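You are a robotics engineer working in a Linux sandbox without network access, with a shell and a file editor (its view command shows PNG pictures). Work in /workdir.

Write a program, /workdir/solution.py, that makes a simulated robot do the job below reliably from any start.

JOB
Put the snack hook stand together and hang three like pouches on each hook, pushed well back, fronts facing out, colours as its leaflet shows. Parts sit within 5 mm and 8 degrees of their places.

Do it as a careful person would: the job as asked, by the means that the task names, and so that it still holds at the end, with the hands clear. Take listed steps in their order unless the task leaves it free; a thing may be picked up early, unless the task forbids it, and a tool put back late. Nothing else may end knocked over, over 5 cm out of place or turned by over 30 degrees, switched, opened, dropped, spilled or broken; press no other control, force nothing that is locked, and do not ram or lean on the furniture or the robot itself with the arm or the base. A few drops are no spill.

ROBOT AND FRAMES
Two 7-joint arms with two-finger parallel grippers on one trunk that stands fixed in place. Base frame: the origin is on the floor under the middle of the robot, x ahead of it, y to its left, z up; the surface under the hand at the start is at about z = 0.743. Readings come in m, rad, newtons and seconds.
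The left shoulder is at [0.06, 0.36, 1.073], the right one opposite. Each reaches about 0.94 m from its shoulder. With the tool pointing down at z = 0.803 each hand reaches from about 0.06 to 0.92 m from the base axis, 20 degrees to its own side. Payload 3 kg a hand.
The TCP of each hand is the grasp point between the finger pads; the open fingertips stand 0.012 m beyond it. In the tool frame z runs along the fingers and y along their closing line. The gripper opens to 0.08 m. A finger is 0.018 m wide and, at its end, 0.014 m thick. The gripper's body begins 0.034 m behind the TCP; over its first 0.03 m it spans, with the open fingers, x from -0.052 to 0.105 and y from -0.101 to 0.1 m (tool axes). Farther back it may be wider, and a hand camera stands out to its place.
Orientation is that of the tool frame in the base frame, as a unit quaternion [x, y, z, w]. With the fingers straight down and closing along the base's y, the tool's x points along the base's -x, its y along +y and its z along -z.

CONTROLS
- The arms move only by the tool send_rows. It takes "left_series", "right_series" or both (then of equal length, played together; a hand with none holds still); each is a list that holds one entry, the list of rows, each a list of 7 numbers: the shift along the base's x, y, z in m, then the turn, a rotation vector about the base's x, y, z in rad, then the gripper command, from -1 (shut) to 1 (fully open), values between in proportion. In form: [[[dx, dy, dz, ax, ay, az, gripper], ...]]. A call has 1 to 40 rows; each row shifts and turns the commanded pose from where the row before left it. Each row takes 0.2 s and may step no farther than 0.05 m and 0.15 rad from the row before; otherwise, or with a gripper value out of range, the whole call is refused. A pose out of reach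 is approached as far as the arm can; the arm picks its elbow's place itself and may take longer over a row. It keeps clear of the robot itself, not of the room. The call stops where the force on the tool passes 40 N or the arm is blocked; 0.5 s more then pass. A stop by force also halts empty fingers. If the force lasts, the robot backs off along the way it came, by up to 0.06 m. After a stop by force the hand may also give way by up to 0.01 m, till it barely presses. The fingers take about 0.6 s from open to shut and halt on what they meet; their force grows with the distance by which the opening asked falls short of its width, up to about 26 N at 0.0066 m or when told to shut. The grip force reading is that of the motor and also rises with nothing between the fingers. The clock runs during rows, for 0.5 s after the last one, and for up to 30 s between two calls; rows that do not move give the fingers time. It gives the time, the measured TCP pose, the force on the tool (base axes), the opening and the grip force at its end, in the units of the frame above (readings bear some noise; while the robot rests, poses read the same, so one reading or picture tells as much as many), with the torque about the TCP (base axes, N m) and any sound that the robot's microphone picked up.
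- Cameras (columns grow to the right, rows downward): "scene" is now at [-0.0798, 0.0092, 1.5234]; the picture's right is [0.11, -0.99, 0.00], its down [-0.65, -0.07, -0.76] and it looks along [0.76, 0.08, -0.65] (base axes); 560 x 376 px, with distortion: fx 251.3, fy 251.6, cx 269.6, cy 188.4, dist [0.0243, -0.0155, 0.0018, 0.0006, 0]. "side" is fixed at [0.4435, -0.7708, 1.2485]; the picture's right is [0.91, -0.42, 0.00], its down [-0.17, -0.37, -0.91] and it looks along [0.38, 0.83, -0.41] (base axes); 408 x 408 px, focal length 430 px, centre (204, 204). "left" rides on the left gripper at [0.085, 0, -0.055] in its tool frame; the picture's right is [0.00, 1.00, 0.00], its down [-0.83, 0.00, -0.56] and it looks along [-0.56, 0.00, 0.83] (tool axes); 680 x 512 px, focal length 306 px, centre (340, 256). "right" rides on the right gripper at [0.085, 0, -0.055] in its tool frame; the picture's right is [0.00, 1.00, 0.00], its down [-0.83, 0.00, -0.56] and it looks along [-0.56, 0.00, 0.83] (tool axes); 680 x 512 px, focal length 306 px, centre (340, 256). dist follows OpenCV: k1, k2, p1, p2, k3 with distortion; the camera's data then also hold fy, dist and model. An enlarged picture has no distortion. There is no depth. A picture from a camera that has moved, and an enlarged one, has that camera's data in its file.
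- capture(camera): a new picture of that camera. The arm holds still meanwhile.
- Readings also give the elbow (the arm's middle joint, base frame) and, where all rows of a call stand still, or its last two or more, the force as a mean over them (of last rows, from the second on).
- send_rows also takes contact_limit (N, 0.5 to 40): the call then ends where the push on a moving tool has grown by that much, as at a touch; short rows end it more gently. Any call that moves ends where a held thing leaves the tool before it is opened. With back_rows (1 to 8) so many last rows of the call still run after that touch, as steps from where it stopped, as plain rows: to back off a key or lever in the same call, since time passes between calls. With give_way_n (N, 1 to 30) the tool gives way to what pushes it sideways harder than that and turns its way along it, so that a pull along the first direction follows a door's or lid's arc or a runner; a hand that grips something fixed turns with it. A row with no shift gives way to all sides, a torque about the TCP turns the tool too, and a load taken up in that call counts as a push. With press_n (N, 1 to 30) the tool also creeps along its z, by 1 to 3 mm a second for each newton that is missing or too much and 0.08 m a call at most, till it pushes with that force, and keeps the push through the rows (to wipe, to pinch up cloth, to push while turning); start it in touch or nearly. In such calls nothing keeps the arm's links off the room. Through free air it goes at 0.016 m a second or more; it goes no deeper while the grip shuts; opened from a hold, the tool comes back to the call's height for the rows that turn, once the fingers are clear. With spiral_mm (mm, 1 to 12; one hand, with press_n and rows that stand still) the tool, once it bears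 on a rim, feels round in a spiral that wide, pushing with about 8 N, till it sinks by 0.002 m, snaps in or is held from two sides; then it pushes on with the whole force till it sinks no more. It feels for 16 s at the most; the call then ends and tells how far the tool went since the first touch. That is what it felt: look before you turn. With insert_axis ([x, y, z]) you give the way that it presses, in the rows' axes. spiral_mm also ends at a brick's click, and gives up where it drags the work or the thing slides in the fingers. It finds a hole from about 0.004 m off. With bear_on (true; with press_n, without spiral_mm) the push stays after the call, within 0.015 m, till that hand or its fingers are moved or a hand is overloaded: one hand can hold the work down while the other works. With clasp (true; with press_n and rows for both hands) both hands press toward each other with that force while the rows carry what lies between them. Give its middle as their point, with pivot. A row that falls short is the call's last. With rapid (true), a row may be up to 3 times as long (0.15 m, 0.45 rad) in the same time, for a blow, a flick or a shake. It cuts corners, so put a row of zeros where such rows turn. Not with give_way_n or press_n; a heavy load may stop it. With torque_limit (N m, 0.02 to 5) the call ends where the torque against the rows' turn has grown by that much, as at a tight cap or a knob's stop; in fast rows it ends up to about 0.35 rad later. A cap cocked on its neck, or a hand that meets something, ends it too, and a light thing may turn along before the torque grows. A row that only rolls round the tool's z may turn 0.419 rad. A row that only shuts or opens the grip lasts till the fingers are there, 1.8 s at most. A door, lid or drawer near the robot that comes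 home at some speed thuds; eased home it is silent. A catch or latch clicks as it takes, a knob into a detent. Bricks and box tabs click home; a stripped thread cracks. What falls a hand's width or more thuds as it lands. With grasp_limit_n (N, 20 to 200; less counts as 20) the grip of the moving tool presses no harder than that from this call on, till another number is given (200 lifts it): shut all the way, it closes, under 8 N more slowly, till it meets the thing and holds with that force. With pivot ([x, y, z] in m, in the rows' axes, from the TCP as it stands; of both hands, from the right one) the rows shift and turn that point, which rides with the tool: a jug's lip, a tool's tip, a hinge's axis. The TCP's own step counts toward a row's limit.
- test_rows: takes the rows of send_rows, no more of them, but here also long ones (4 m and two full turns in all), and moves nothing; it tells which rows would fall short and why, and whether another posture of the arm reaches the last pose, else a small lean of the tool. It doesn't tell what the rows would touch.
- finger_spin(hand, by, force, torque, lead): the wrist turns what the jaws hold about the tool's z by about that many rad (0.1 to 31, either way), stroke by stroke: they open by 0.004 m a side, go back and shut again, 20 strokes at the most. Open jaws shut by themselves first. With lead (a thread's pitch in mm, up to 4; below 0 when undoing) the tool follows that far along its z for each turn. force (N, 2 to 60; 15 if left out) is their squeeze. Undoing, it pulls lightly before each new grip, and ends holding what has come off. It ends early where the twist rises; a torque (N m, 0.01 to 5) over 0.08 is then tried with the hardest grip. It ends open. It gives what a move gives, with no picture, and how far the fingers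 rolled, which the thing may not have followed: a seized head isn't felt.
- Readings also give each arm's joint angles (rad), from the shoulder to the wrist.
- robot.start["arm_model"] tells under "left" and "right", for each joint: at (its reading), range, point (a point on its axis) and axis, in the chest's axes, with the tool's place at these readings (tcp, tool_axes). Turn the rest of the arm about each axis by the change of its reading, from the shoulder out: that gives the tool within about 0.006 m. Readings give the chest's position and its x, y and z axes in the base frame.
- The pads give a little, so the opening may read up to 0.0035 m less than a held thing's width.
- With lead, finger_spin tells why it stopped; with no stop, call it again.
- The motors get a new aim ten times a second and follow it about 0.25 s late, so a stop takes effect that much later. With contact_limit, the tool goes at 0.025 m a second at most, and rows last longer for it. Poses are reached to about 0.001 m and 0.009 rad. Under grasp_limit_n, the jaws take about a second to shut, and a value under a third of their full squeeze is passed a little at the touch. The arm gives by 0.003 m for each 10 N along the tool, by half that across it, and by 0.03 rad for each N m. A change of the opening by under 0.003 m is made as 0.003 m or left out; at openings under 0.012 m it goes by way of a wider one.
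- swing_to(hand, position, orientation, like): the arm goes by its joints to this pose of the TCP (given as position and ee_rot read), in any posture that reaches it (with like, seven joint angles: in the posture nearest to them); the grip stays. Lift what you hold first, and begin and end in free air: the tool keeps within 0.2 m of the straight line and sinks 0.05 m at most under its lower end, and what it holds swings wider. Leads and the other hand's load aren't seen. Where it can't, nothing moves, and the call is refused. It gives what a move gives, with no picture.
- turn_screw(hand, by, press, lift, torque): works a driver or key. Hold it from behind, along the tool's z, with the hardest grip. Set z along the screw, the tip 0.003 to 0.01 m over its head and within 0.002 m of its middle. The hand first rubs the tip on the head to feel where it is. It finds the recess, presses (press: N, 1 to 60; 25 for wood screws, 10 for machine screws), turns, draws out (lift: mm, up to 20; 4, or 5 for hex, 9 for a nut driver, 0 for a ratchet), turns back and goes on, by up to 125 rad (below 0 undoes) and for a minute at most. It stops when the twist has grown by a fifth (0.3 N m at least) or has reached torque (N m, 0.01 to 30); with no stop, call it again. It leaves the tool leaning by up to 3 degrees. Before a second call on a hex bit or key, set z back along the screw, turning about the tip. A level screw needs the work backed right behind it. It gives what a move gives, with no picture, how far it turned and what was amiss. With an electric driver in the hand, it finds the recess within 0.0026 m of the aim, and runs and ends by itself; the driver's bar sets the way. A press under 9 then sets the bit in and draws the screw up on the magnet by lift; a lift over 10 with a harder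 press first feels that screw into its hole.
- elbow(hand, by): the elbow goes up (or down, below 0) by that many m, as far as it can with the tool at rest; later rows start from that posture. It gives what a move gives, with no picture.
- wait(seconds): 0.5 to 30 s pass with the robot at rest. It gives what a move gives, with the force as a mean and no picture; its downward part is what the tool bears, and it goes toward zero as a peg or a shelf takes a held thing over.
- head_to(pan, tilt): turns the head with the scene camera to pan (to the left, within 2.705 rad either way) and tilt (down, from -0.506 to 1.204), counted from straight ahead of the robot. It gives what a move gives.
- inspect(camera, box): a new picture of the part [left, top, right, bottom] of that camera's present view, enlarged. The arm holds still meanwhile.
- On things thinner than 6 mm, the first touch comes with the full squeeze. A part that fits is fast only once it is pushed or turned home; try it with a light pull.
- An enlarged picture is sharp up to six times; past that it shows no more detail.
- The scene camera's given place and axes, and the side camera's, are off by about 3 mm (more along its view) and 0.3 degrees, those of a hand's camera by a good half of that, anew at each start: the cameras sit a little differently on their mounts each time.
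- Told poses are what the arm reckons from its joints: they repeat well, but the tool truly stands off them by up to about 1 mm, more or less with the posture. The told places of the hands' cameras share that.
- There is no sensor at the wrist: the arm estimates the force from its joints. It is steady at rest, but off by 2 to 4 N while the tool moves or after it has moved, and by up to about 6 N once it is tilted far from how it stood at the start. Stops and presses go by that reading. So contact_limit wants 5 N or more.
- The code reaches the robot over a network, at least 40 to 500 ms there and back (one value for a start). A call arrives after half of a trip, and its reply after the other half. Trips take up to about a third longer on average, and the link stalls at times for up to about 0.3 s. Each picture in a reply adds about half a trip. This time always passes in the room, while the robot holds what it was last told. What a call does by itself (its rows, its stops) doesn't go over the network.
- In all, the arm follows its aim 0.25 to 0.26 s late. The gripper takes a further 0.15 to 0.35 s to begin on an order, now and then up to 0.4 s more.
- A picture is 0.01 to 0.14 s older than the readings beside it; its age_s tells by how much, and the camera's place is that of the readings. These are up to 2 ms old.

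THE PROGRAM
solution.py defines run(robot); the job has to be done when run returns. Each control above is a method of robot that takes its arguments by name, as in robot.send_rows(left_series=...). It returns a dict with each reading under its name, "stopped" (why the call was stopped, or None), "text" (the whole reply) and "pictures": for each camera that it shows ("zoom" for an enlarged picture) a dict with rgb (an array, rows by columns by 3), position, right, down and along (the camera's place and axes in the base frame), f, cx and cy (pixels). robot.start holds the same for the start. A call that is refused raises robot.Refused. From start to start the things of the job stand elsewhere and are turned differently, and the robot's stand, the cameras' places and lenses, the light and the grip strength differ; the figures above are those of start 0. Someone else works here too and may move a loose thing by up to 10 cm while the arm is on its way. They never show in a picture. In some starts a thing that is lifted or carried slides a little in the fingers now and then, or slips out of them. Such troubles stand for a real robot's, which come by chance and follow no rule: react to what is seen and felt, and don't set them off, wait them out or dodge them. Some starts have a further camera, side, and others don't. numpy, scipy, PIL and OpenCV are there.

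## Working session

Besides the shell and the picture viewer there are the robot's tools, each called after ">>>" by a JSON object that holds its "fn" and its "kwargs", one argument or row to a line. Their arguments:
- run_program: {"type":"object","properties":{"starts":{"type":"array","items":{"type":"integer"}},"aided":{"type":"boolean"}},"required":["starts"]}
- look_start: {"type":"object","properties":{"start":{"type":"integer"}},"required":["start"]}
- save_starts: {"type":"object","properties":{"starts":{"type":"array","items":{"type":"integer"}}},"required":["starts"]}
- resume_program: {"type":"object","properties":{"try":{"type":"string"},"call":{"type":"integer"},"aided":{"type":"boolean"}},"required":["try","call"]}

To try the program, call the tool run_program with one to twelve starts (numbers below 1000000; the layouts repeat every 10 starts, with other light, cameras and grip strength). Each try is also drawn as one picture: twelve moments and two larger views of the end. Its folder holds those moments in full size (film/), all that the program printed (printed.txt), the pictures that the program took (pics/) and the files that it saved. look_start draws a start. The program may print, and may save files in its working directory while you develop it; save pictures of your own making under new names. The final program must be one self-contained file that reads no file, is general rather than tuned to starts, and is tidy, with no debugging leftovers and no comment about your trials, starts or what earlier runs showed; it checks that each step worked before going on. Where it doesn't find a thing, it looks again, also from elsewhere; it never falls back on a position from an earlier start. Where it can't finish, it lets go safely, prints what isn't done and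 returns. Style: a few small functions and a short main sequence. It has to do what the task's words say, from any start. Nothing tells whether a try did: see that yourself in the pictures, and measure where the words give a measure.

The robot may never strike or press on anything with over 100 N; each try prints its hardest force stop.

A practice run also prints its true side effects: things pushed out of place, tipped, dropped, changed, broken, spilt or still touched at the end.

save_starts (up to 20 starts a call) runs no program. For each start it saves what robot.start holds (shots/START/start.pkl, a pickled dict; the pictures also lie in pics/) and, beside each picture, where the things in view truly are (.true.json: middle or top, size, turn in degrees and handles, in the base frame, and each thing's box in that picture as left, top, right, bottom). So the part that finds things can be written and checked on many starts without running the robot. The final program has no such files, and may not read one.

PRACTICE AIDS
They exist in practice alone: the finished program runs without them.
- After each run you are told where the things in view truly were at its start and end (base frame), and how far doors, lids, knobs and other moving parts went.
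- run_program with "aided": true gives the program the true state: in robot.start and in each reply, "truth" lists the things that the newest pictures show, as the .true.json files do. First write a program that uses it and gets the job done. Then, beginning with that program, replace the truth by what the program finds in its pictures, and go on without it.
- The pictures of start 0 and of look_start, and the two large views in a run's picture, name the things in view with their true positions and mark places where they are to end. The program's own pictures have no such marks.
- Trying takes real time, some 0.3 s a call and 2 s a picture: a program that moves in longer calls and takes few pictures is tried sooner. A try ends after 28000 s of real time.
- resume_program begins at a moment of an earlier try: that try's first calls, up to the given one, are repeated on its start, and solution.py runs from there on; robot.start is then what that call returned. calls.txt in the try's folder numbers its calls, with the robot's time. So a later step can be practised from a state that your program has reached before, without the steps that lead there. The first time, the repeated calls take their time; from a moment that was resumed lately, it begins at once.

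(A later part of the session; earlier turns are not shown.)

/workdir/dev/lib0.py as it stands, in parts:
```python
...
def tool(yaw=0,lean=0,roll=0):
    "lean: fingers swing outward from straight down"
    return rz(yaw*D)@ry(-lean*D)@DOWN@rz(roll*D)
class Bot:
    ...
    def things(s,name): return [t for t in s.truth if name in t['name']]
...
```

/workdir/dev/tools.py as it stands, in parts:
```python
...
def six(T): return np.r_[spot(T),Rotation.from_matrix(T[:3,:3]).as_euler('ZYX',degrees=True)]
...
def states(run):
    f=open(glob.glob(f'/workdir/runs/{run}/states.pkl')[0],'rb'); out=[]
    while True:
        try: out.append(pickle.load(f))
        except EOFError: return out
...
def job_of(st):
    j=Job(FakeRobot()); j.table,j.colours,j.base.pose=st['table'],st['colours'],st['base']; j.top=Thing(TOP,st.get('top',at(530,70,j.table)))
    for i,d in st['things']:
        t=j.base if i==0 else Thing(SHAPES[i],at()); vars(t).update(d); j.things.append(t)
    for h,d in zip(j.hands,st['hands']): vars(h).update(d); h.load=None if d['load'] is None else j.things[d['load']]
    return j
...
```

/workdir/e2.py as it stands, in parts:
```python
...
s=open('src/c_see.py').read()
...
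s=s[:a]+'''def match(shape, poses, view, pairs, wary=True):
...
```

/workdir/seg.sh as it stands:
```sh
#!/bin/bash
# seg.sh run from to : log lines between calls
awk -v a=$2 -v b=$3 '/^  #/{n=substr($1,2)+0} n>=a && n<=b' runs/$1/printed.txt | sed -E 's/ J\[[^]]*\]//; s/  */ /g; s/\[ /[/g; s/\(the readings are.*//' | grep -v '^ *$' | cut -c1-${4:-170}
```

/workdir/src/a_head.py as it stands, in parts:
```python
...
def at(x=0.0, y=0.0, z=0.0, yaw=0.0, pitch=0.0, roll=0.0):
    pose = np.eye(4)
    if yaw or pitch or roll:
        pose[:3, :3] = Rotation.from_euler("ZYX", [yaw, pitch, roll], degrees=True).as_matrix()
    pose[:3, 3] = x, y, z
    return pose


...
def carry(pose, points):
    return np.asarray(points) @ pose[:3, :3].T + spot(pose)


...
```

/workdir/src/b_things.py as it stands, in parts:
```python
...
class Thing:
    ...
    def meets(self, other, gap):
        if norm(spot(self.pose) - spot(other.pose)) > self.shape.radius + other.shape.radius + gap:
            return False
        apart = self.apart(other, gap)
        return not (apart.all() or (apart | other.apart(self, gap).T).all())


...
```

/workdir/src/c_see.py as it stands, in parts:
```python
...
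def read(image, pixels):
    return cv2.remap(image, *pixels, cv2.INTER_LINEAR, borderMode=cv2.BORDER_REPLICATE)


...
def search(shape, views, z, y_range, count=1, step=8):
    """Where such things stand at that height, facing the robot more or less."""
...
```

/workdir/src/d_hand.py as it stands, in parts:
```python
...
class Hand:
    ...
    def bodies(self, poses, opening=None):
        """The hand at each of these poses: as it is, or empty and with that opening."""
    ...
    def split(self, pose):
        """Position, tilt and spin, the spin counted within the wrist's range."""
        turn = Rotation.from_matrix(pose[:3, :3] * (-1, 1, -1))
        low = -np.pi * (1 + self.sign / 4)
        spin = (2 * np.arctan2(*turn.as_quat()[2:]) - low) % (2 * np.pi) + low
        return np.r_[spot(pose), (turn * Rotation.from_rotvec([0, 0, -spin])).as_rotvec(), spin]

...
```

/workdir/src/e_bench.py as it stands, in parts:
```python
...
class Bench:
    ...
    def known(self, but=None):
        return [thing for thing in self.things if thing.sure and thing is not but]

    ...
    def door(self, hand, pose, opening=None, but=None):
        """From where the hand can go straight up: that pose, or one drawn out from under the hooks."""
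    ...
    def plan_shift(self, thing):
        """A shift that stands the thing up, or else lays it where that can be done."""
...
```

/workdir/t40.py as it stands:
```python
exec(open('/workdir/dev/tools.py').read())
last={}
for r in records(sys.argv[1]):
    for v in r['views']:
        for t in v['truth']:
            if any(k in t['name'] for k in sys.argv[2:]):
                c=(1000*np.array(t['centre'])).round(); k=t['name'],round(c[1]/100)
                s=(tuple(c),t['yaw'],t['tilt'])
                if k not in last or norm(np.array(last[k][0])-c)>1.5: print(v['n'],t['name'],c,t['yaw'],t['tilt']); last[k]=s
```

```bash
cd /workdir && python t40.py 040_start116 cross upright 2>/dev/null | tail -7; ./seg.sh 040_start116 456 474 120 | grep -v "^RANK"; echo; python t40.py 040_start117 cross upright display 2>/dev/null | awk '$1>250' | head -14; ./seg.sh 040_start113 100 218 130 | grep -B7 -m1 "fell short"
```

```text
259 square upright [788. 185. 850.] -93.0 0
289 cross bar [784.  49. 980.] -92.0 0
301 cross bar [786.  50. 942.] -91.0 0
448 square upright [789. 184. 851.] -89.0 1
448 square upright [779. -85. 851.] -91.0 2
448 cross bar [793.  48. 934.] -88.0 7
478 cross bar [794.  47. 935.] -89.0 6
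 #456 910s R make_ready/shift/grip n3 p[520.3 -519.2 1102. ] F[-0.8 -0.2 1. ] w33.4 
 #457 916s R make_ready/shift/travel n24 p[700.8 104.4 1028.2] F[1.6 2.7 2.2] w33.4 
 #458 918s R make_ready/shift/travel n6 p[699. 105.2 798.6] F[1.2 3.1 0.5] w33.4 
 #459 918s R make_ready/shift/trim n1 p[699.9 104. 797.7] F[1.9 3.1 0.3] w33.4 
 #460 922s R fetch/make_ready/shift n18 p[721.7 92.5 773.4] F[1.5 4. 1.7] w33.4 
 #461 925s R fetch/make_ready/shift n9 p[721.5 93.7 767.9] F[1.9 3. 1.2] w33.4 STOP touch 
 #462 926s R make_ready/shift/rise n1 p[721.4 93.3 769.2] F[1.2 3. 1.1] w33.4 
 #463 927s R shift/take/grip n3 p[721.5 93.3 769.3] F[1.2 2.9 1.1] w11.8 
 #464 929s R make_ready/shift/rise n5 p[721. 93.4 804.1] F[1.1 3.3 -0.6] w11.8 
 #465 930s R shift/put_down/travel n4 p[721.3 92.8 922.4] F[2.2 3.1 -0.9] w11.8 
 #466 938s R shift/put_down/travel n36 p[606.4 140.8 922.7] F[-1.1 -2.5 0.8] w11.8 
 #467 940s R shift/put_down/travel n5 p[606.7 140.2 798.8] F[-0.2 -0.6 1.2] w11.8 
 #468 941s R put_down/feel/trim n1 p[606.8 141.1 798.6] F[-0.8 -1.9 0.5] w11.8 
 #469 942s R put_down/feel/trim n1 p[607.6 140. 798.1] F[-1.4 -0.4 -0.1] w11.8 
 #470 942s R put_down/feel/trim n1 p[606.6 141.8 798.7] F[-0.2 -1.4 0. ] w11.8 
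 #471 950s R shift/put_down/feel n35 p[607.4 141.7 760.8] F[-0.2 -1.3 0.2] w11.8 STOP touch 
 #472 951s R shift/put_down/rise n1 p[607.1 141.3 762. ] F[0. -1.1 -0.6] w11.8 
 #473 952s R put_down/release/grip n3 p[607. 141.4 761.9] F[0. -1.2 -0.3] w27.8 
 #474 954s R put_down/release/rise n5 p[606.3 141.4 796.2] F[0.4 -1.6 -0.3] w27.8 

251 display hook [665. 322. 782.] -94.0 2
251 display hook [662. 272. 782.] -94.0 2
251 display hook [665. 322. 782.] -94.0 2
251 display hook [662. 272. 782.] -94.0 2
251 display hook [665. 322. 782.] -94.0 2
251 display hook [662. 272. 782.] -94.0 2
256 display hook [665. 322. 782.] -94.0 2
256 display hook [662. 272. 782.] -94.0 2
268 cross bar [758.  74. 986.] 107.0 0
268 display hook [665. 322. 782.] -94.0 2
268 display hook [662. 272. 782.] -94.0 2
269 display hook [665. 322. 782.] -94.0 2
269 display hook [662. 272. 782.] -94.0 2
268 display hook [665. 322. 782.] -94.0 2
 #153 214s L mount_upright/mount/seat n3 p[703.2 277.6 982.8] F[0.5 0.2 1. ] w16.0 !!REACH row 1 (row 1: joint 5, 6 at its end (1 
FIT 49 register base 0.94 at [712.9 129.2 730.3 7.1 0. 0. ] d [-2.6 -1.1 -0.2 -0. 0. 0. ] err[-3.1 0.6 0.3 0.1 0. 0. ] tilt 0
FIT 50 register base 0.80 at [714.1 129.6 729.4 7.1 0. 0. ] d [-1.4 -0.8 -1.1 -0.1 0. 0. ] err[-1.8 0.8 -0.6 0.1 0. 0. ] tilt 0
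FIT 51 seat upright 0.88 at [719.8 279.7 798.3 6.2 -4.2 -0.3] d [15. 1.6 3.5 -0. -3.7 0.1] err[0.5 0.4 3.1 0.2 -4.2 -0.3] tilt 4
 #156 216s L mount/seat/trim n3 p[705.3 276.9 980.9] F[0.8 0.2 0.8] w16.0 !!REACH row 1 (row 1: joint 5, 6 at its end (1 is at the
 #157 217s L mount/seat/trim n3 p[708.2 277.4 979. ] F[-0.5 0.1 0.3] w16.0 !!REACH row 1 (row 1: joint 5, 6 at its end (1 is at th
 #158 218s L mount/seat/trim n3 p[709.8 277.3 977.1] F[0.2 2.3 -1. ] w16.0 !!REACH row 1 (row 1: joint 5, 6 at its end (1 is at th
Trouble with the left upright: the left hand fell short
```

```bash
cd /workdir && python t40.py 040_start116 cross 2>/dev/null | tail -2 >/dev/null; awk '/^  #/{n=substr($1,2)+0} n>=427 && n<=448' runs/040_start116/printed.txt | grep -vE "trim|grip|^RANK" | sed -E 's/  */ /g; s/\[ /[/g' | cut -c1-130; python t40.py 040_start117 cross 2>/dev/null | tail -3;  awk '/^  #/{n=substr($1,2)+0} n>=140 && n<=153' runs/040_start113/printed.txt | grep -E "^  #.* L " | sed -E 's/  */ /g; s/\[ /[/g' | cut -c1-130 | tail -6
```

```text
 #428 851s L make_ready/shift/travel n16 p[663.8 47.9 1028.8] F[-2.7 1.7 2.2] w33.8 J[0.3 0.8 0.6 1.2 -1. 1.8 -0.5] 
 #429 853s L make_ready/shift/travel n6 p[663.8 47.4 795.9] F[-2.3 1.5 2.2] w33.8 J[0.3 1.1 0.5 1.2 -1.1 1.5 -0.3] 
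 #430 854s L make_ready/shift/travel n1 p[703.8 47.2 795.3] F[-2.5 2.2 0.5] w33.8 J[0.4 1.2 0.5 1. -1.1 1.6 -0.4] 
 #433 860s L fetch/make_ready/shift n18 p[709.5 70.2 772.5] F[-3.1 -0.7 5.1] w33.8 J[0.3 1.2 0.5 1. -1.1 1.5 -0.4] 
 #434 861s L fetch/make_ready/shift n10 p[709.4 70.2 772.4] F[-2.6 1.5 1.5] w33.8 J[0.3 1.2 0.5 1. -1.1 1.5 -0.4] STOP touch 
 #435 862s L make_ready/shift/rise n1 p[709.7 71.4 774. ] F[-2.1 1.3 -0.4] w33.8 J[0.3 1.2 0.5 1. -1.1 1.5 -0.4] 
 #437 865s L make_ready/shift/rise n5 p[709.8 71.5 809.1] F[-3.2 0.6 1. ] w11.1 J[0.3 1.1 0.5 1.1 -1.1 1.5 -0.4] 
 #438 867s L shift/put_down/travel n7 p[709.9 71. 1013.2] F[-2.1 1. 0.8] w11.1 J[0.3 0.9 0.5 1.1 -1. 1.8 -0.6] 
 #439 870s L shift/put_down/travel n14 p[714. 101.6 1012.8] F[-0.1 1.3 -0.7] w11.1 J[-0.4 0.5 0.8 2. -0.6 0.2 0.3] 
 #440 872s L shift/put_down/travel n7 p[714.6 100.7 808.9] F[-1.2 2.3 0.3] w10.9 J[0.1 0.8 0.1 1.8 -0.9 -0.2 0.6] 
 #441 878s L shift/put_down/feel n35 p[714.5 101.5 782.2] F[1.4 0.8 1.9] w10.9 J[0.2 0.9 0. 1.8 -0.9 -0.2 0.6] STOP touch 
 #442 879s L shift/put_down/rise n1 p[713.5 101.3 783.3] F[1.2 0.6 1.7] w10.9 J[0.2 0.9 0. 1.8 -0.9 -0.2 0.6] 
 #444 882s L put_down/release/rise n5 p[714.3 100.7 818.8] F[-1.7 1.7 -0.6] w27.0 J[0.1 0.8 0.1 1.9 -0.9 -0.2 0.6] 
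 #445 884s L examine/look_round/travel n5 p[714. 101.3 1002.6] F[-2.2 -1. 0.2] w27.0 J[-0.4 0.5 0.7 2. -0.7 0.2 0.3] 
 #446 887s L examine/look_round/travel n13 p[520.6 -65.2 1029.9] F[-2.2 2.7 2.1] w27.0 J[0.2 0.3 0.7 1.8 -0.4 1.1 1.7] 
536 cross bar [768.  80. 940.] 104.0 4
609 cross bar [768.  82. 939.] 104.0 5
728 cross bar [769.  83. 938.] 104.0 5
 #147 207s L attempt/bring_bar_near/rake_bar n11 p[833.2 424.5 953. ] F[-0.7 -1.2 -1.3] w16.0 J[-0.1 0.7 0. 1.6 2.2 0.3 -2.4] 
 #148 209s L mount/fetch/travel n8 p[697.7 265.4 981. ] F[-1. -0.2 -1.4] w16.0 J[0.3 0.5 -0.1 1.5 2.9 -0.6 -2.6] 
 #149 210s L fetch/travel/stand_aside n10 p[697.6 264.8 980.6] F[-0.9 -0.7 -1.3] w16.0 J[0.3 0.5 -0.1 1.5 2.9 -0.6 -2.6] !!REACH r
 #150 211s L fetch/travel/stand_aside n10 p[695.7 274.1 983. ] F[-1.4 0.7 0. ] w16.0 J[0.3 0.5 -0. 1.5 2.9 -0.6 -2.6] !!REACH row 
 #151 212s L fetch/travel/stand_aside n9 p[695.3 279.3 983.8] F[-0.4 0.6 0.8] w16.0 J[0.2 0.5 -0. 1.5 2.9 -0.6 -2.6] !!REACH row 1
 #153 214s L mount_upright/mount/seat n3 p[703.2 277.6 982.8] F[0.5 0.2 1. ] w16.0 J[0.2 0.6 -0. 1.5 2.9 -0.6 -2.6] !!REACH row 1 
```

```bash
cd /workdir && cat > t48.py <<'E'
exec(open('/workdir/dev/tools.py').read())
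st=[s for s in states('040_start116') if s['tag']=='plan' and 400<s['n']<430][0]; j=job_of(st); t=j.things[st['thing']]; j.stand_aside=lambda h:None; j.setbacks=2
h,p,g,pl=j.plan_shift(t); tool=p@g.pose; print(h.side,six(tool),carry(pl,t.shape.pivot))
t.sure=False; tool[:3,3]=709.7,71.4,774; h.load,h.grasp,h.width=t,inv(p)@tool,11
def hits(p,gap): return {(b.shape.name,o.shape.name) for b in h.bodies([p]) for o in j.known() if b.meets(o,gap)}
for back in (0,20,40,60): print(back,[hits(at(-back,0,35+z)@tool,3*(z>0)) or '' for z in range(0,250,25)])
print(j.door(h,at(z=35)@tool) is None)
E
python t48.py; cat runs/03[478]_*/printed.txt runs/040_*/printed.txt | python -c "
import sys,re,collections
C=collections.Counter()
for l in sys.stdin:
    m=re.search(r'(\S+) n\d+ p.* J\[([^]]*)\]',l)
    if m and abs(float(m[2].split()[4]))>2.05: C[m[1].split('/',1)[1],abs(float(m[2].split()[4]))>2.6]+=1
print(C)"; awk '/^  #/{n=substr($1,2)+0} n>=511 && n<=536' runs/040_start117/printed.txt | grep -vE "trim|grip|^RANK" | sed -E 's/  */ /g; s/\[ /[/g; s/ J\[.*\]//' | cut -c1-110 | head -11
```

```text
left [708.98  72.04 770.79 105.62 -41.28 161.32] [689.12  52.83 761.7 ]
0 [{('gripper', 'cross bar')}, {('gripper', 'cross bar')}, {('gripper', 'cross bar')}, {('gripper', 'cross bar')}, {('gripper', 'cross bar')}, {('gripper', 'cross bar')}, {('gripper', 'cross bar')}, '', '', '']
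20 ['', {('gripper', 'cross bar')}, {('gripper', 'cross bar')}, {('gripper', 'cross bar')}, {('gripper', 'cross bar')}, {('gripper', 'cross bar')}, {('gripper', 'cross bar')}, '', '', '']
40 ['', '', '', '', '', '', '', '', '', '']
60 ['', '', '', '', '', '', '', '', '', '']
True
Counter({('seat/trim', True): 12, ('fetch/travel', True): 10, ('overlook/travel', True): 9, ('mount/seat', True): 4, ('clear_hands/stand_aside', True): 4, ('bring_bar_near/rake_bar', False): 3, ('travel/stand_aside', True): 3, ('feel/trim', True): 2, ('put_down/travel', True): 1, ('put_down/feel', False): 1, ('put_down/rise', False): 1, ('release/grip', False): 1, ('release/rise', True): 1, ('make_ready/shift', False): 1, ('take/grip', False): 1})
 #513 1277s L make_ready/shift/travel n10 p[669.1 136.7 1034.1] F[-0.9 1. 0.4] w43.7 
 #514 1279s L make_ready/shift/travel n5 p[668. 134.5 809.8] F[-0.5 1.1 -0.3] w43.7 
 #517 1285s L fetch/make_ready/shift n18 p[675.9 140.2 775.8] F[-0.6 -0.4 0.5] w43.7 
 #518 1287s L fetch/make_ready/shift n9 p[677. 139.6 771.4] F[-0.9 -1.1 -0.2] w43.7 STOP touch 
 #519 1288s L make_ready/shift/rise n1 p[676.7 140.6 773.2] F[0.1 -0.8 -0.7] w43.7 
 #521 1291s L make_ready/shift/rise n5 p[676.6 140.7 807.3] F[0.1 -0.8 -0.4] w22.1 
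 #522 1294s L shift/put_down/travel n8 p[675.8 140.3 1019.3] F[-0.6 0.1 -4.4] w22.1 
 #523 1298s L shift/put_down/travel n19 p[781. 425.7 1019.4] F[0.3 1.4 -0.6] w23.7 
 #524 1301s L shift/put_down/travel n8 p[780.2 423.6 801.9] F[0. 2.2 1.4] w23.9 
 #527 1309s L shift/put_down/feel n35 p[779.2 425.2 771.1] F[0.1 0. 0.4] w24.4 STOP touch 
 #528 1310s L shift/put_down/rise n1 p[779.6 424. 771.5] F[0.9 0.4 0.2] w24.4 
```

```bash
cd /workdir && wc -l src/*.py && cat src/d_hand.py
```

```text
   73 src/a_head.py
  170 src/b_things.py
  268 src/c_see.py
  177 src/d_hand.py
  298 src/e_bench.py
  402 src/f_job.py
 1388 total


# ---------------------------------------------------------------- a hand

class Hand:
    def __init__(self, robot, side):
        self.robot, self.side, self.sign = robot, side, 1 if side == "left" else -1
        self.shoulder = np.array([60, 360 * self.sign, 1073])
        self.opening, self.offset, self.white = 80, np.zeros(3), np.ones(3)
        self.load = self.grasp = self.last_grip = self.lens = self.lens_pose = None
        self.note(robot.start)

    def note(self, reply):
        self.pose = at(*1000 * np.array(reply[self.side + "_position"]))
        self.pose[:3, :3] = Rotation.from_quat(reply[self.side + "_ee_rot"]).as_matrix()
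        self.width = 1000 * reply[self.side + "_grip_width"]
        self.twisted = abs(reply[self.side + "_joint angles"][2]) > 0.9
        if self.load:
            self.load.pose = self.pose @ inv(self.grasp)
        return reply

    def wrist(self, pose):
        behind = carry(pose, [0, 0, -207])
        across = np.cross(np.cross(pose[:3, 2], self.shoulder - behind), pose[:3, 2])
        return behind + 88 * across / norm(across)

    def slack(self, pose):
        """How much farther than to this pose the arm could stretch."""
        return 719 - norm(self.wrist(pose) - self.shoulder)

    def reaches(self, pose):
        """Whether the arm is long enough, and the wrist can bend and spin that far."""
        (x, y, z), span = self.wrist(pose) - self.shoulder, 719 - self.slack(pose)
        heading = np.arctan2(y, x)
        droop = np.arccos(min(span / 786 + 60.6 / span, 1)) + 0.21 - np.arcsin(z / span)
        bend = np.arctan2(-pose[2, 2], pose[:2, 2] @ (np.cos(heading), np.sin(heading))) - droop
        return span < 713 and bend > -0.35 and abs(np.degrees(self.split(pose)[6] - heading) + 45 * self.sign) < 155

    def bodies(self, poses, opening=None):
        """The hand at each of these poses: as it is, or empty and with that opening."""
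        for pose in poses:
            yield Thing(gripper(round(opening or self.width)), pose)
            wrist = self.wrist(pose)
            yield from (Thing(LINK, at(*wrist + part * (self.shoulder - wrist))) for part in (0, 0.15))
            if self.load and not opening:
                yield Thing(self.load.shape, pose @ inv(self.grasp))

    def split(self, pose):
        """Position, tilt and spin, the spin counted within the wrist's range."""
        turn = Rotation.from_matrix(pose[:3, :3] * (-1, 1, -1))
        low = -np.pi * (1 + self.sign / 4)
        spin = (2 * np.arctan2(*turn.as_quat()[2:]) - low) % (2 * np.pi) + low
        return np.r_[spot(pose), (turn * Rotation.from_rotvec([0, 0, -spin])).as_rotvec(), spin]

    @staticmethod
    def join(parts):
        pose = at(*parts[:3])
        pose[:3, :3] = Rotation.from_rotvec(parts[3:6]).as_matrix()
        return pose @ hold(spin=np.degrees(parts[6]))

    def path(self, corners, step=40, turn=0.145):
        poses, corners = [corners[0]], [self.split(corner) for corner in corners]
        for start, change in zip(corners, np.diff(corners, axis=0)):
            count = int(max(norm(change[:3]) / step, (norm(change[3:6]) + abs(change[6])) / turn)) + 1
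            poses += [self.join(start + change * (k + 1) / count) for k in range(count)]
        return poses

    def series(self, poses):
        rows = [[*(spot(b) - spot(a)) / 1000, *turn_between(a, b), self.opening / 40 - 1]
                for a, b in zip(poses, poses[1:])]
        return {self.side + "_series": [np.array(rows).tolist()]}

    def can_follow(self, corners):
        try:
            reply = self.robot.test_rows(**self.series(self.path([self.pose, *corners], 400, 0.8)))
        except self.robot.Refused:
            return False
        return "fall short" not in reply["text"]

    def send(self, poses, **limits):
        """Goes through the poses and tells whether a touch ended that."""
        for first in range(0, len(poses) - 1, 40):
            reply = self.robot.send_rows(**self.series(poses[first:first + 41]), **limits)
            stopped = self.note(reply)["stopped"]
            if self.load and (self.width < self.opening + 0.8 or "left the tool" in str(stopped)):
                name, self.load = self.load.shape.name, None
                raise Trouble(f"the {name} slipped out of the fingers")
            if stopped and not limits:
                raise Trouble(stopped)
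            if stopped:
                return True
        return False

    def move(self, goal, step=40, **limits):
        return self.send(self.path([self.pose, goal], step), **limits)

    def slide_with(self, right, middle, shift, turn):
        """Clasps what lies between this hand and the right one, moves its middle and lets go."""
        step = [*shift / 25000, 0, 0, np.radians(turn) / 25, 1]
        rows = [[[0] * 6 + [1]] * 12 + [np.array(step).tolist()] * 25]
        reply = self.robot.send_rows(left_series=rows, right_series=rows, clasp=True, press_n=20,
                                     pivot=((middle - spot(right.pose)) / 1000).tolist())
        for hand in (self, right):
            hand.note(reply)
            hand.trim(at(y=9 * hand.sign) @ hand.pose, 4)
            hand.rise(50, 15)

    def untwist(self):
        """Swings the elbow back on top, which has wandered sideways over many moves."""
        self.note(self.robot.swing_to(hand=self.side, position=(spot(self.pose) / 1000).tolist(),
                                      orientation=[0, 1, 0, 0], like=[0, 0, 0, 2, 0, 1, 0]))

    def follow(self, corners):
        for corner in corners:
            if not near(corner, self.pose, 5, 3):
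                self.move(corner, 30 if self.load else 45)

    def trim(self, goal, step=15):
        for _ in range(3):
            if not near(self.pose, goal, 0.6, 0.25):
                self.move(goal, step)
        if not near(self.pose, goal, 3, 2):
            raise Trouble(f"the {self.side} hand fell short")

    def rise(self, height, step=40):
        self.move(at(z=height) @ self.pose, step)

    def feel(self, goal, height=12):
        """Sinks slowly from that height through the goal, and tells whether it touched."""
        self.trim(at(z=height) @ goal)
        return self.move(at(z=-6) @ goal, 1.2, contact_limit=5)

    def grip(self, opening):
        if opening != self.opening:
            self.opening = opening
            self.send([self.pose] * 4)

    def take(self, thing, grip):
        thing.sure, self.last_grip = False, grip
        self.grip(max(grip.width - grip.squeeze, 0))
        leeway = 1 + grip.width / 20
        if not (self.opening + 1 if self.opening else grip.width - leeway) < self.width < grip.width + leeway:
            raise Trouble(f"the grasp missed the {thing.shape.name}")
        self.load, self.grasp = thing, inv(thing.pose) @ self.pose

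    def release(self, clearance, height):
        width = max(self.width, self.last_grip.width)
        self.load = self.last_grip = None
        self.grip(min(width + clearance, 80))
        self.rise(height, height / 4)

    def calibrate(self):
        """Learns the camera's colour cast, and where it truly sits, from the open fingers."""
        self.grip(80)
        picture = self.robot.capture(camera=self.side)["pictures"][self.side]
        self.lens, self.lens_pose = View(picture), self.pose
        flanks = [(9, side * y, z) for side in (-1, 1) for y, z in ((52, 0), (52, 4), (57, -18), (59, -22))]
        self.white = np.median(read(self.lens.rgb, self.lens.project([self.pose], flanks))[0], axis=0)
        seen = refit(pads(self.width), self.pose, [View(picture, 0, self.white)], (2.5, 2, 2.5, 0, 0, 0))
        self.offset = spot(inv(seen) @ self.pose)

    def look(self, point=None, radius=0, screens=()):
        """A view, enlarged about the point if one is given."""
        if point is None:
            picture = self.robot.capture(camera=self.side)["pictures"][self.side]
        else:
            lens, point = self.lens, carry(self.lens_pose @ inv(self.pose), point)
            part = radius * lens.focal / ((point - lens.eye) @ lens.axes[:, 2]) / lens.size[1]
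            half = lens.size * np.clip(part, 0.1, 0.5)
            middle = np.clip(lens.pixels(point), half, lens.size - half)
            box = [int(edge) for edge in (*(middle - half), *(middle + half))]
            picture = self.robot.inspect(camera=self.side, box=box)["pictures"]["zoom"]
        return View(picture, self.pose[:3, :3] @ self.offset, self.white, [self.screen(), *screens])

    def screen(self):
        boxes = gripper(round(self.width)).boxes[:5] + (0, 0, 0, 2, 1.5, 1.5)
        return Thing(Shape("gripper", None, boxes), self.pose)
```

```bash
cd /workdir && cat src/e_bench.py
```

```text
# ---------------------------------------------------------------- both hands among the things

HEADROOM = 285
READY, ANYHOW = ["ready"], ["ready", "standing", "on one side", "on the other"]
SKEWS = [at(yaw=yaw, roll=roll) for yaw, roll in product((0, -22, 22), repeat=2) if yaw or roll]


class Bench:
    """The table, the things known to be on it, and the two hands."""

    def __init__(self, robot):
        self.left, self.right = self.hands = Hand(robot, "left"), Hand(robot, "right")
        self.table, self.top, self.base = 743, None, Thing(BASE, at())
        self.things, self.dead_ends, self.setbacks = [], [], 0

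    def other(self, hand):
        return self.left if hand is self.right else self.right

    def hand_for(self, thing):
        return self.right if thing.shape.hole else self.left

    def known(self, but=None):
        return [thing for thing in self.things if thing.sure and thing is not but]

    def clear(self, bodies, gap, but=None):
        obstacles = [Thing(TABLE, at(z=self.table)), *self.known(but)]
        return not any(body.meets(obstacle, gap) for body in bodies for obstacle in obstacles)

    def door(self, hand, pose, opening=None, but=None):
        """From where the hand can go straight up: that pose, or one drawn out from under the hooks."""
        for door in (at(x=-back) @ pose for back in range(0, 240, 20)):
            if not self.clear(hand.bodies([door], opening), 0, but):
                return None
            if self.clear(hand.bodies([at(z=z) @ door for z in range(25, 250, 25)], opening), 3, but):
                return door
        return None

    def raised(self, hand, pose, height):
        pose = at(z=max(0, self.table + height - spot(pose)[2])) @ pose
        while hand.slack(pose) < 4:
            pose[:2, 3] += 0.01 * (hand.shoulder - spot(pose))[:2]
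        return pose

    def route(self, hand, goal, lowest=HEADROOM):
        """The corners of a clear way to the goal: out, up, across, down and in."""
        doors = [end if (door := self.door(hand, end)) is None else door for end in (hand.pose, goal)]
        for height in range(0 if hand.load else lowest, 500, 30):
            across = [self.raised(hand, door, height) for door in doors]
            if self.clear(hand.bodies(hand.path(across, 25)[1:-1]), 12):
                return [doors[0], *across, doors[1], goal]
        raise Trouble(f"the {hand.side} hand has no clear way")

    def stand_aside(self, hand):
        hand.follow(self.route(hand, hold(700 if hand.load else 520, 520 * hand.sign, self.table + 360)))
        if hand.twisted and not hand.load:
            hand.untwist()

    def travel(self, hand, goal, lowest=HEADROOM):
        if not near(goal, hand.pose, 5, 3):
            if hand.twisted and not hand.load:
                self.stand_aside(hand)
            other, route = self.other(hand), self.route(hand, goal, lowest)
            passing = product(hand.bodies(hand.path([hand.pose, *route])), other.bodies([other.pose]))
            if any(mine.meets(its, 20) for mine, its in passing):
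                self.stand_aside(other)
            hand.follow(route)

    def both(self, point=None, radius=0, screens=()):
        return [hand.look(point, radius, [self.other(hand).screen(), *screens]) for hand in self.hands]

    def look_round(self, point, radius, lean=10):
        """Views of the point from both sides and from above."""
        hand, views = self.left if point[1] > 50 else self.right, []
        aim = np.clip(point, (590, -600, self.table), (950, 700, self.table + 150))
        if norm(spot(self.other(hand).pose)[:2] - point[:2]) < 400:
            self.stand_aside(self.other(hand))
        for heading, slant in ((35, lean), (0, -18), (-35, lean)):
            self.travel(hand, self.raised(hand, lookout(aim, heading, 430, slant), 0), 260)
            hand.grip(80)
            views.append(hand.look(point, radius, self.known()))
        return views

    def sightings(self, thing, guesses, views):
        """The fits of a missing thing that put it to rest on something, and not in another's place."""
        def possible(other):
            alike = [it.middle() - other.middle() for it in self.known() if it.shape is thing.shape]
            return (other.middle()[2] > self.table - 3 and other.within(self.top, -90)
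                    and not self.clear([other], 8) and all(norm(offset) > 14 for offset in alike))

        return [(pose, score) for pose, score in ranked(thing.shape, guesses, views, loose(thing.shape, 4))
                if possible(Thing(thing.shape, pose))]

    def examine(self, thing):
        """Learns from close views exactly how the thing lies."""
        shape, thing.sure, score = thing.shape, False, 0
        views = self.look_round(thing.middle(), shape.boxes[0, 3:].max() + 45)
        guesses = [thing.pose, *fallen_poses(shape, views, np.r_[thing.middle()[:2], self.table], 80)]
        for _ in range(3):
            for thing.pose, score in self.sightings(thing, guesses, views)[:1]:
                guesses = flips(shape, thing.pose)
        if shape.hole:
            thing.pose = right_way_round(thing.pose, views)
        if shape is UPRIGHT:
            thing.pose = face_down(thing.pose)
        thing.sure = score > shape.proof
        return thing.sure

    def track_down(self, thing, hints):
        """Looks for a missing thing: where it was last, then where it came from, then all over."""
        shape, last, home = thing.shape, thing.middle()[:2], spot(thing.home)[:2]
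        hints, examined = [thing.pose, thing.home, *hints], []
        for where, lean in ((0.8 * last + 0.2 * home, 10), (0.2 * last + 0.8 * home, 0), (last, -5),
                            ((700, -350), 0), ((700, 50), 10), ((700, 450), 0)):
            ground = np.r_[where, self.table]
            views = self.look_round(ground, 400, lean)
            likely = self.sightings(thing, hints + fallen_poses(shape, views, ground, 280), views)[:3]
            guesses = [flip for pose, _ in likely for flip in flips(shape, pose)]
            for thing.pose, score in self.sightings(thing, guesses, views):
                if score > 0.8 * shape.proof and all(norm(thing.middle() - it) > 30 for it in examined):
                    examined.append(thing.middle())
                    if self.examine(thing):
                        return
        thing.pose = hints[0]
        raise Trouble(f"the {shape.name} was not found")

    def suits(self, hand, tool, grip, but=None, gap=3):
        """Whether the hand can come to that pose, and shut and open there."""
        return (hand.reaches(tool)
                and all(self.clear(hand.bodies([tool], width), gap, but) for width in (grip.opening, grip.width + 9))
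                and self.door(hand, at(z=35) @ tool, grip.opening, but) is not None)

    def usual_grip(self, thing, pose):
        """The usual grip that would take the thing at that pose, if there is one."""
        hand = self.hand_for(thing)
        for grip in thing.shape.usual if tilt_of(pose) < 12 else []:
            if (self.suits(hand, level(pose) @ grip.pose, grip, thing)
                    and self.clear(hand.bodies([level(pose) @ thing.shape.peek @ grip.pose], grip.opening), 3, thing)):
                return grip
        return None

    def places(self, thing, attitude):
        """Free places where the thing can rest that way, the handiest first."""
        turn = thing.shape.attitudes[attitude]
        settled = at(*-carry(turn, thing.shape.pivot)[:2], -thing.shape.lowest(turn)) @ turn
        spots = [at(x, y, self.table) for x, y in product(range(580, 790, 40), range(-450, 601, 75))]
        spots.sort(key=lambda it: norm(spot(it) - thing.middle()) - 3 * min(it[0, 3], 660))
        gap, places = 15 if attitude in READY else 35, []
        for middle, support, margin in [(it, self.top, 30) for it in spots] + [(self.base.pose @ at(-45, 0, 8), self.base, 0)]:
            for yaw in sorted(range(-150, 181, 30), key=abs):
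                place = middle @ at(yaw=yaw) @ settled
                there = Thing(thing.shape, at(z=gap + 1) @ place)
                if (there.within(support, margin) and self.clear([there], gap, thing)
                        and (attitude not in READY or self.usual_grip(thing, place))):
                    places.append(place)
        return places

    def holds(self, thing, attitudes, skews, gap):
        """The ways to take the thing by a handle so as to rest it in one of these attitudes, the steepest
        first. Fingers that come a little askew square it up as they shut."""
        options, rng = [], np.random.default_rng(self.setbacks)
        for (rank, grip), attitude in product(enumerate(thing.shape.handles), attitudes):
            after = tilt_of(thing.shape.attitudes[attitude] @ grip.pose)
            for pose, skew in product(thing.twins(), skews) if after > 115 else ():
                tool = pose @ grip.pose @ skew
                merit = (min(tilt_of(tool), after + 10) + 10 * tool[2, 0] + 200 * np.trace(skew)
                         - rank / 7 + 8 * self.setbacks * rng.random())
                options += [(merit, tool, grip, attitude)] * int(tilt_of(tool) > 115)
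        for (_, tool, grip, attitude), hand in product(sorted(options, key=lambda it: -it[0]), self.hands):
            lift = next((z for z in (4, 9, 14) if self.suits(hand, at(z=z) @ tool, grip, gap=gap)), None)
            if lift and self.door(hand, at(z=lift) @ tool @ at(z=-35), grip.opening) is not None:
                pose = tool @ inv(grip.pose)
                yield hand, pose, grip._replace(pose=inv(pose) @ at(z=lift) @ tool), attitude

    def first_shift(self, thing, holds, places, wanted):
        """The first hand, pose, grip and wanted place with which the arm can make the whole move."""
        for hand, pose, grip, attitude in holds:
            hand_shape = gripper(round(grip.opening))
            fitting = (place for place in places(attitude) if hand_shape.lowest(place @ grip.pose) > self.table + 3
                       and not near(place, pose, 20, 15)
                       and self.suits(hand, place @ grip.pose, grip, thing) and wanted(place))
            for place in islice(fitting, 2):
                start, end = pose @ grip.pose, place @ grip.pose
                if hand.can_follow([self.raised(hand, start, HEADROOM), start, self.raised(hand, end, 200), end]):
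                    return hand, pose, grip, place
        return None

    def plan_shift(self, thing):
        """A shift that stands the thing up, or else lays it where that can be done."""
        def roomy(place):
            return all(self.usual_grip(thing, at(x, y) @ place @ at(yaw=x)) for x, y in product((-4, 4), repeat=2))

        def standing_up():
            return self.first_shift(thing, self.holds(thing, READY, sways, 3), places, roomy)

        def fresh(place):
            return not any(near(place, pose, 20, 15) for pose in self.dead_ends)

        def leads_on(place):
            if id(place) not in verdicts:
                thing.pose, before = place, thing.pose
                verdicts[id(place)] = fresh(place) and (roomy(place) or standing_up())
                thing.pose = before
            return verdicts[id(place)]

        for hand in self.hands:
            self.stand_aside(hand)
        places, sways, verdicts = cache(partial(self.places, thing)), thing.shape.sways, {}
        if plan := standing_up():
            return plan
        self.dead_ends.append(thing.pose)
        return (self.first_shift(thing, self.holds(thing, ANYHOW, sways + SKEWS, 3), places, leads_on)
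                or self.first_shift(thing, self.holds(thing, ANYHOW, sways + SKEWS, -4), places, fresh))

    def plan_stir(self, thing):
        """A hand and the ends of a stroke of its shut fingers across one end of the thing."""
        half = thing.shape.boxes[0, 3:]
        along = thing.pose[:3, half.argmax()] * half.max()
        crest = thing.middle() + (0, 0, half @ abs(thing.pose[2, :3]) - abs(along[2]) - 8)
        across = np.cross(along, (0, 0, 1)) / norm(along[:2])
        ways, ends = (sorted((it, -it), key=lambda it: it[0]) for it in (across, 0.7 * along))
        for way, end, lean, back, hand in product(ways, ends, range(0, 60, 11), range(15, 70, 5), self.hands):
            start, goal = (tiptoe(*crest + end + reach * way, lean, yaw_of(self.base.pose)) for reach in (-back, 25))
            if (hand.reaches(start) and self.clear(hand.bodies([start], 3), 2)
                    and self.door(hand, start @ at(z=-25), 3) is not None
                    and self.clear(hand.bodies(hand.path([start, goal], 15), 3), 2, thing)
                    and Thing(thing.shape, at(*40 * way) @ thing.pose).within(self.top, 0)):
                return hand, start, goal
        raise Trouble(f"the {thing.shape.name} lies where it cannot be gripped")

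    def stir(self, thing):
        """Brushes a thing that no grip suits, so that it comes to lie differently."""
        hand, start, goal = self.plan_stir(thing)
        hand.grip(0)
        self.travel(hand, start @ at(z=-25))
        thing.sure = False
        for pose in (start, goal, goal @ at(z=-25)):
            hand.move(pose, 4, contact_limit=7)
        self.track_down(thing, [thing.pose])

    def put_down(self, hand, place):
        thing = hand.load
        self.travel(hand, at(z=35) @ place @ hand.grasp)
        if hand.feel(place @ hand.grasp, 35):
            hand.rise(1)
        hand.release(16, 35)
        thing.pose = place

    def shift(self, thing, hand, pose, grip, place):
        tool = pose @ grip.pose
        hand.grip(grip.opening)
        self.travel(hand, tool @ at(z=-35))
        hand.trim(tool @ at(z=-35))
        thing.pose, thing.sure = pose, False
        if hand.move(tool, 2, contact_limit=7) or hand.move(at(z=-10) @ tool, 1.2, contact_limit=5):
            hand.rise(1.5)
        hand.take(thing, grip)
        hand.rise(35, 8)
        self.put_down(hand, place)
        if not self.examine(thing):
            raise Trouble(f"the {thing.shape.name} did not stay where it was put")

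    def make_ready(self, thing):
        """Gets the thing to stand where a usual grip can take it, and returns that grip."""
        for _ in range(6):
            for pose in thing.twins():
                if grip := self.usual_grip(thing, pose):
                    thing.pose = pose
                    return grip
            if plan := self.plan_shift(thing):
                self.shift(thing, *plan)
            else:
                self.stir(thing)
        raise Trouble(f"the {thing.shape.name} would not stand up")

    def pick(self, hand, thing, grip):
        shape = HEADERS[thing.shape.tint] if thing.shape.hole else thing.shape
        hand.grip(grip.opening)
        self.travel(hand, self.raised(hand, level(thing.pose) @ thing.shape.peek @ grip.pose, 0))
        thing.sure = False
        view = hand.look(screens=self.known())
        pose = level(refit(shape, thing.pose, [view], (2.5, 2.5, 0.5, 0, 0, 2)))
        hand.trim(at(z=30) @ pose @ grip.pose)
        hand.trim(pose @ grip.pose, 8)
        thing.pose = hand.pose @ inv(thing.shape.usual[0].pose)
        hand.take(thing, grip)
        hand.rise(55, 12)

    def fetch(self, thing, goal, watch):
        """Brings the thing to the goal in its usual grip, with the other hand watching from that pose."""
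        hand = self.hand_for(thing)
        if not hand.load:
            grip = self.make_ready(thing)
            self.travel(self.other(hand), watch)
            self.pick(hand, thing, grip)
        self.travel(hand, goal @ hand.grasp)
        self.travel(self.other(hand), watch)
```

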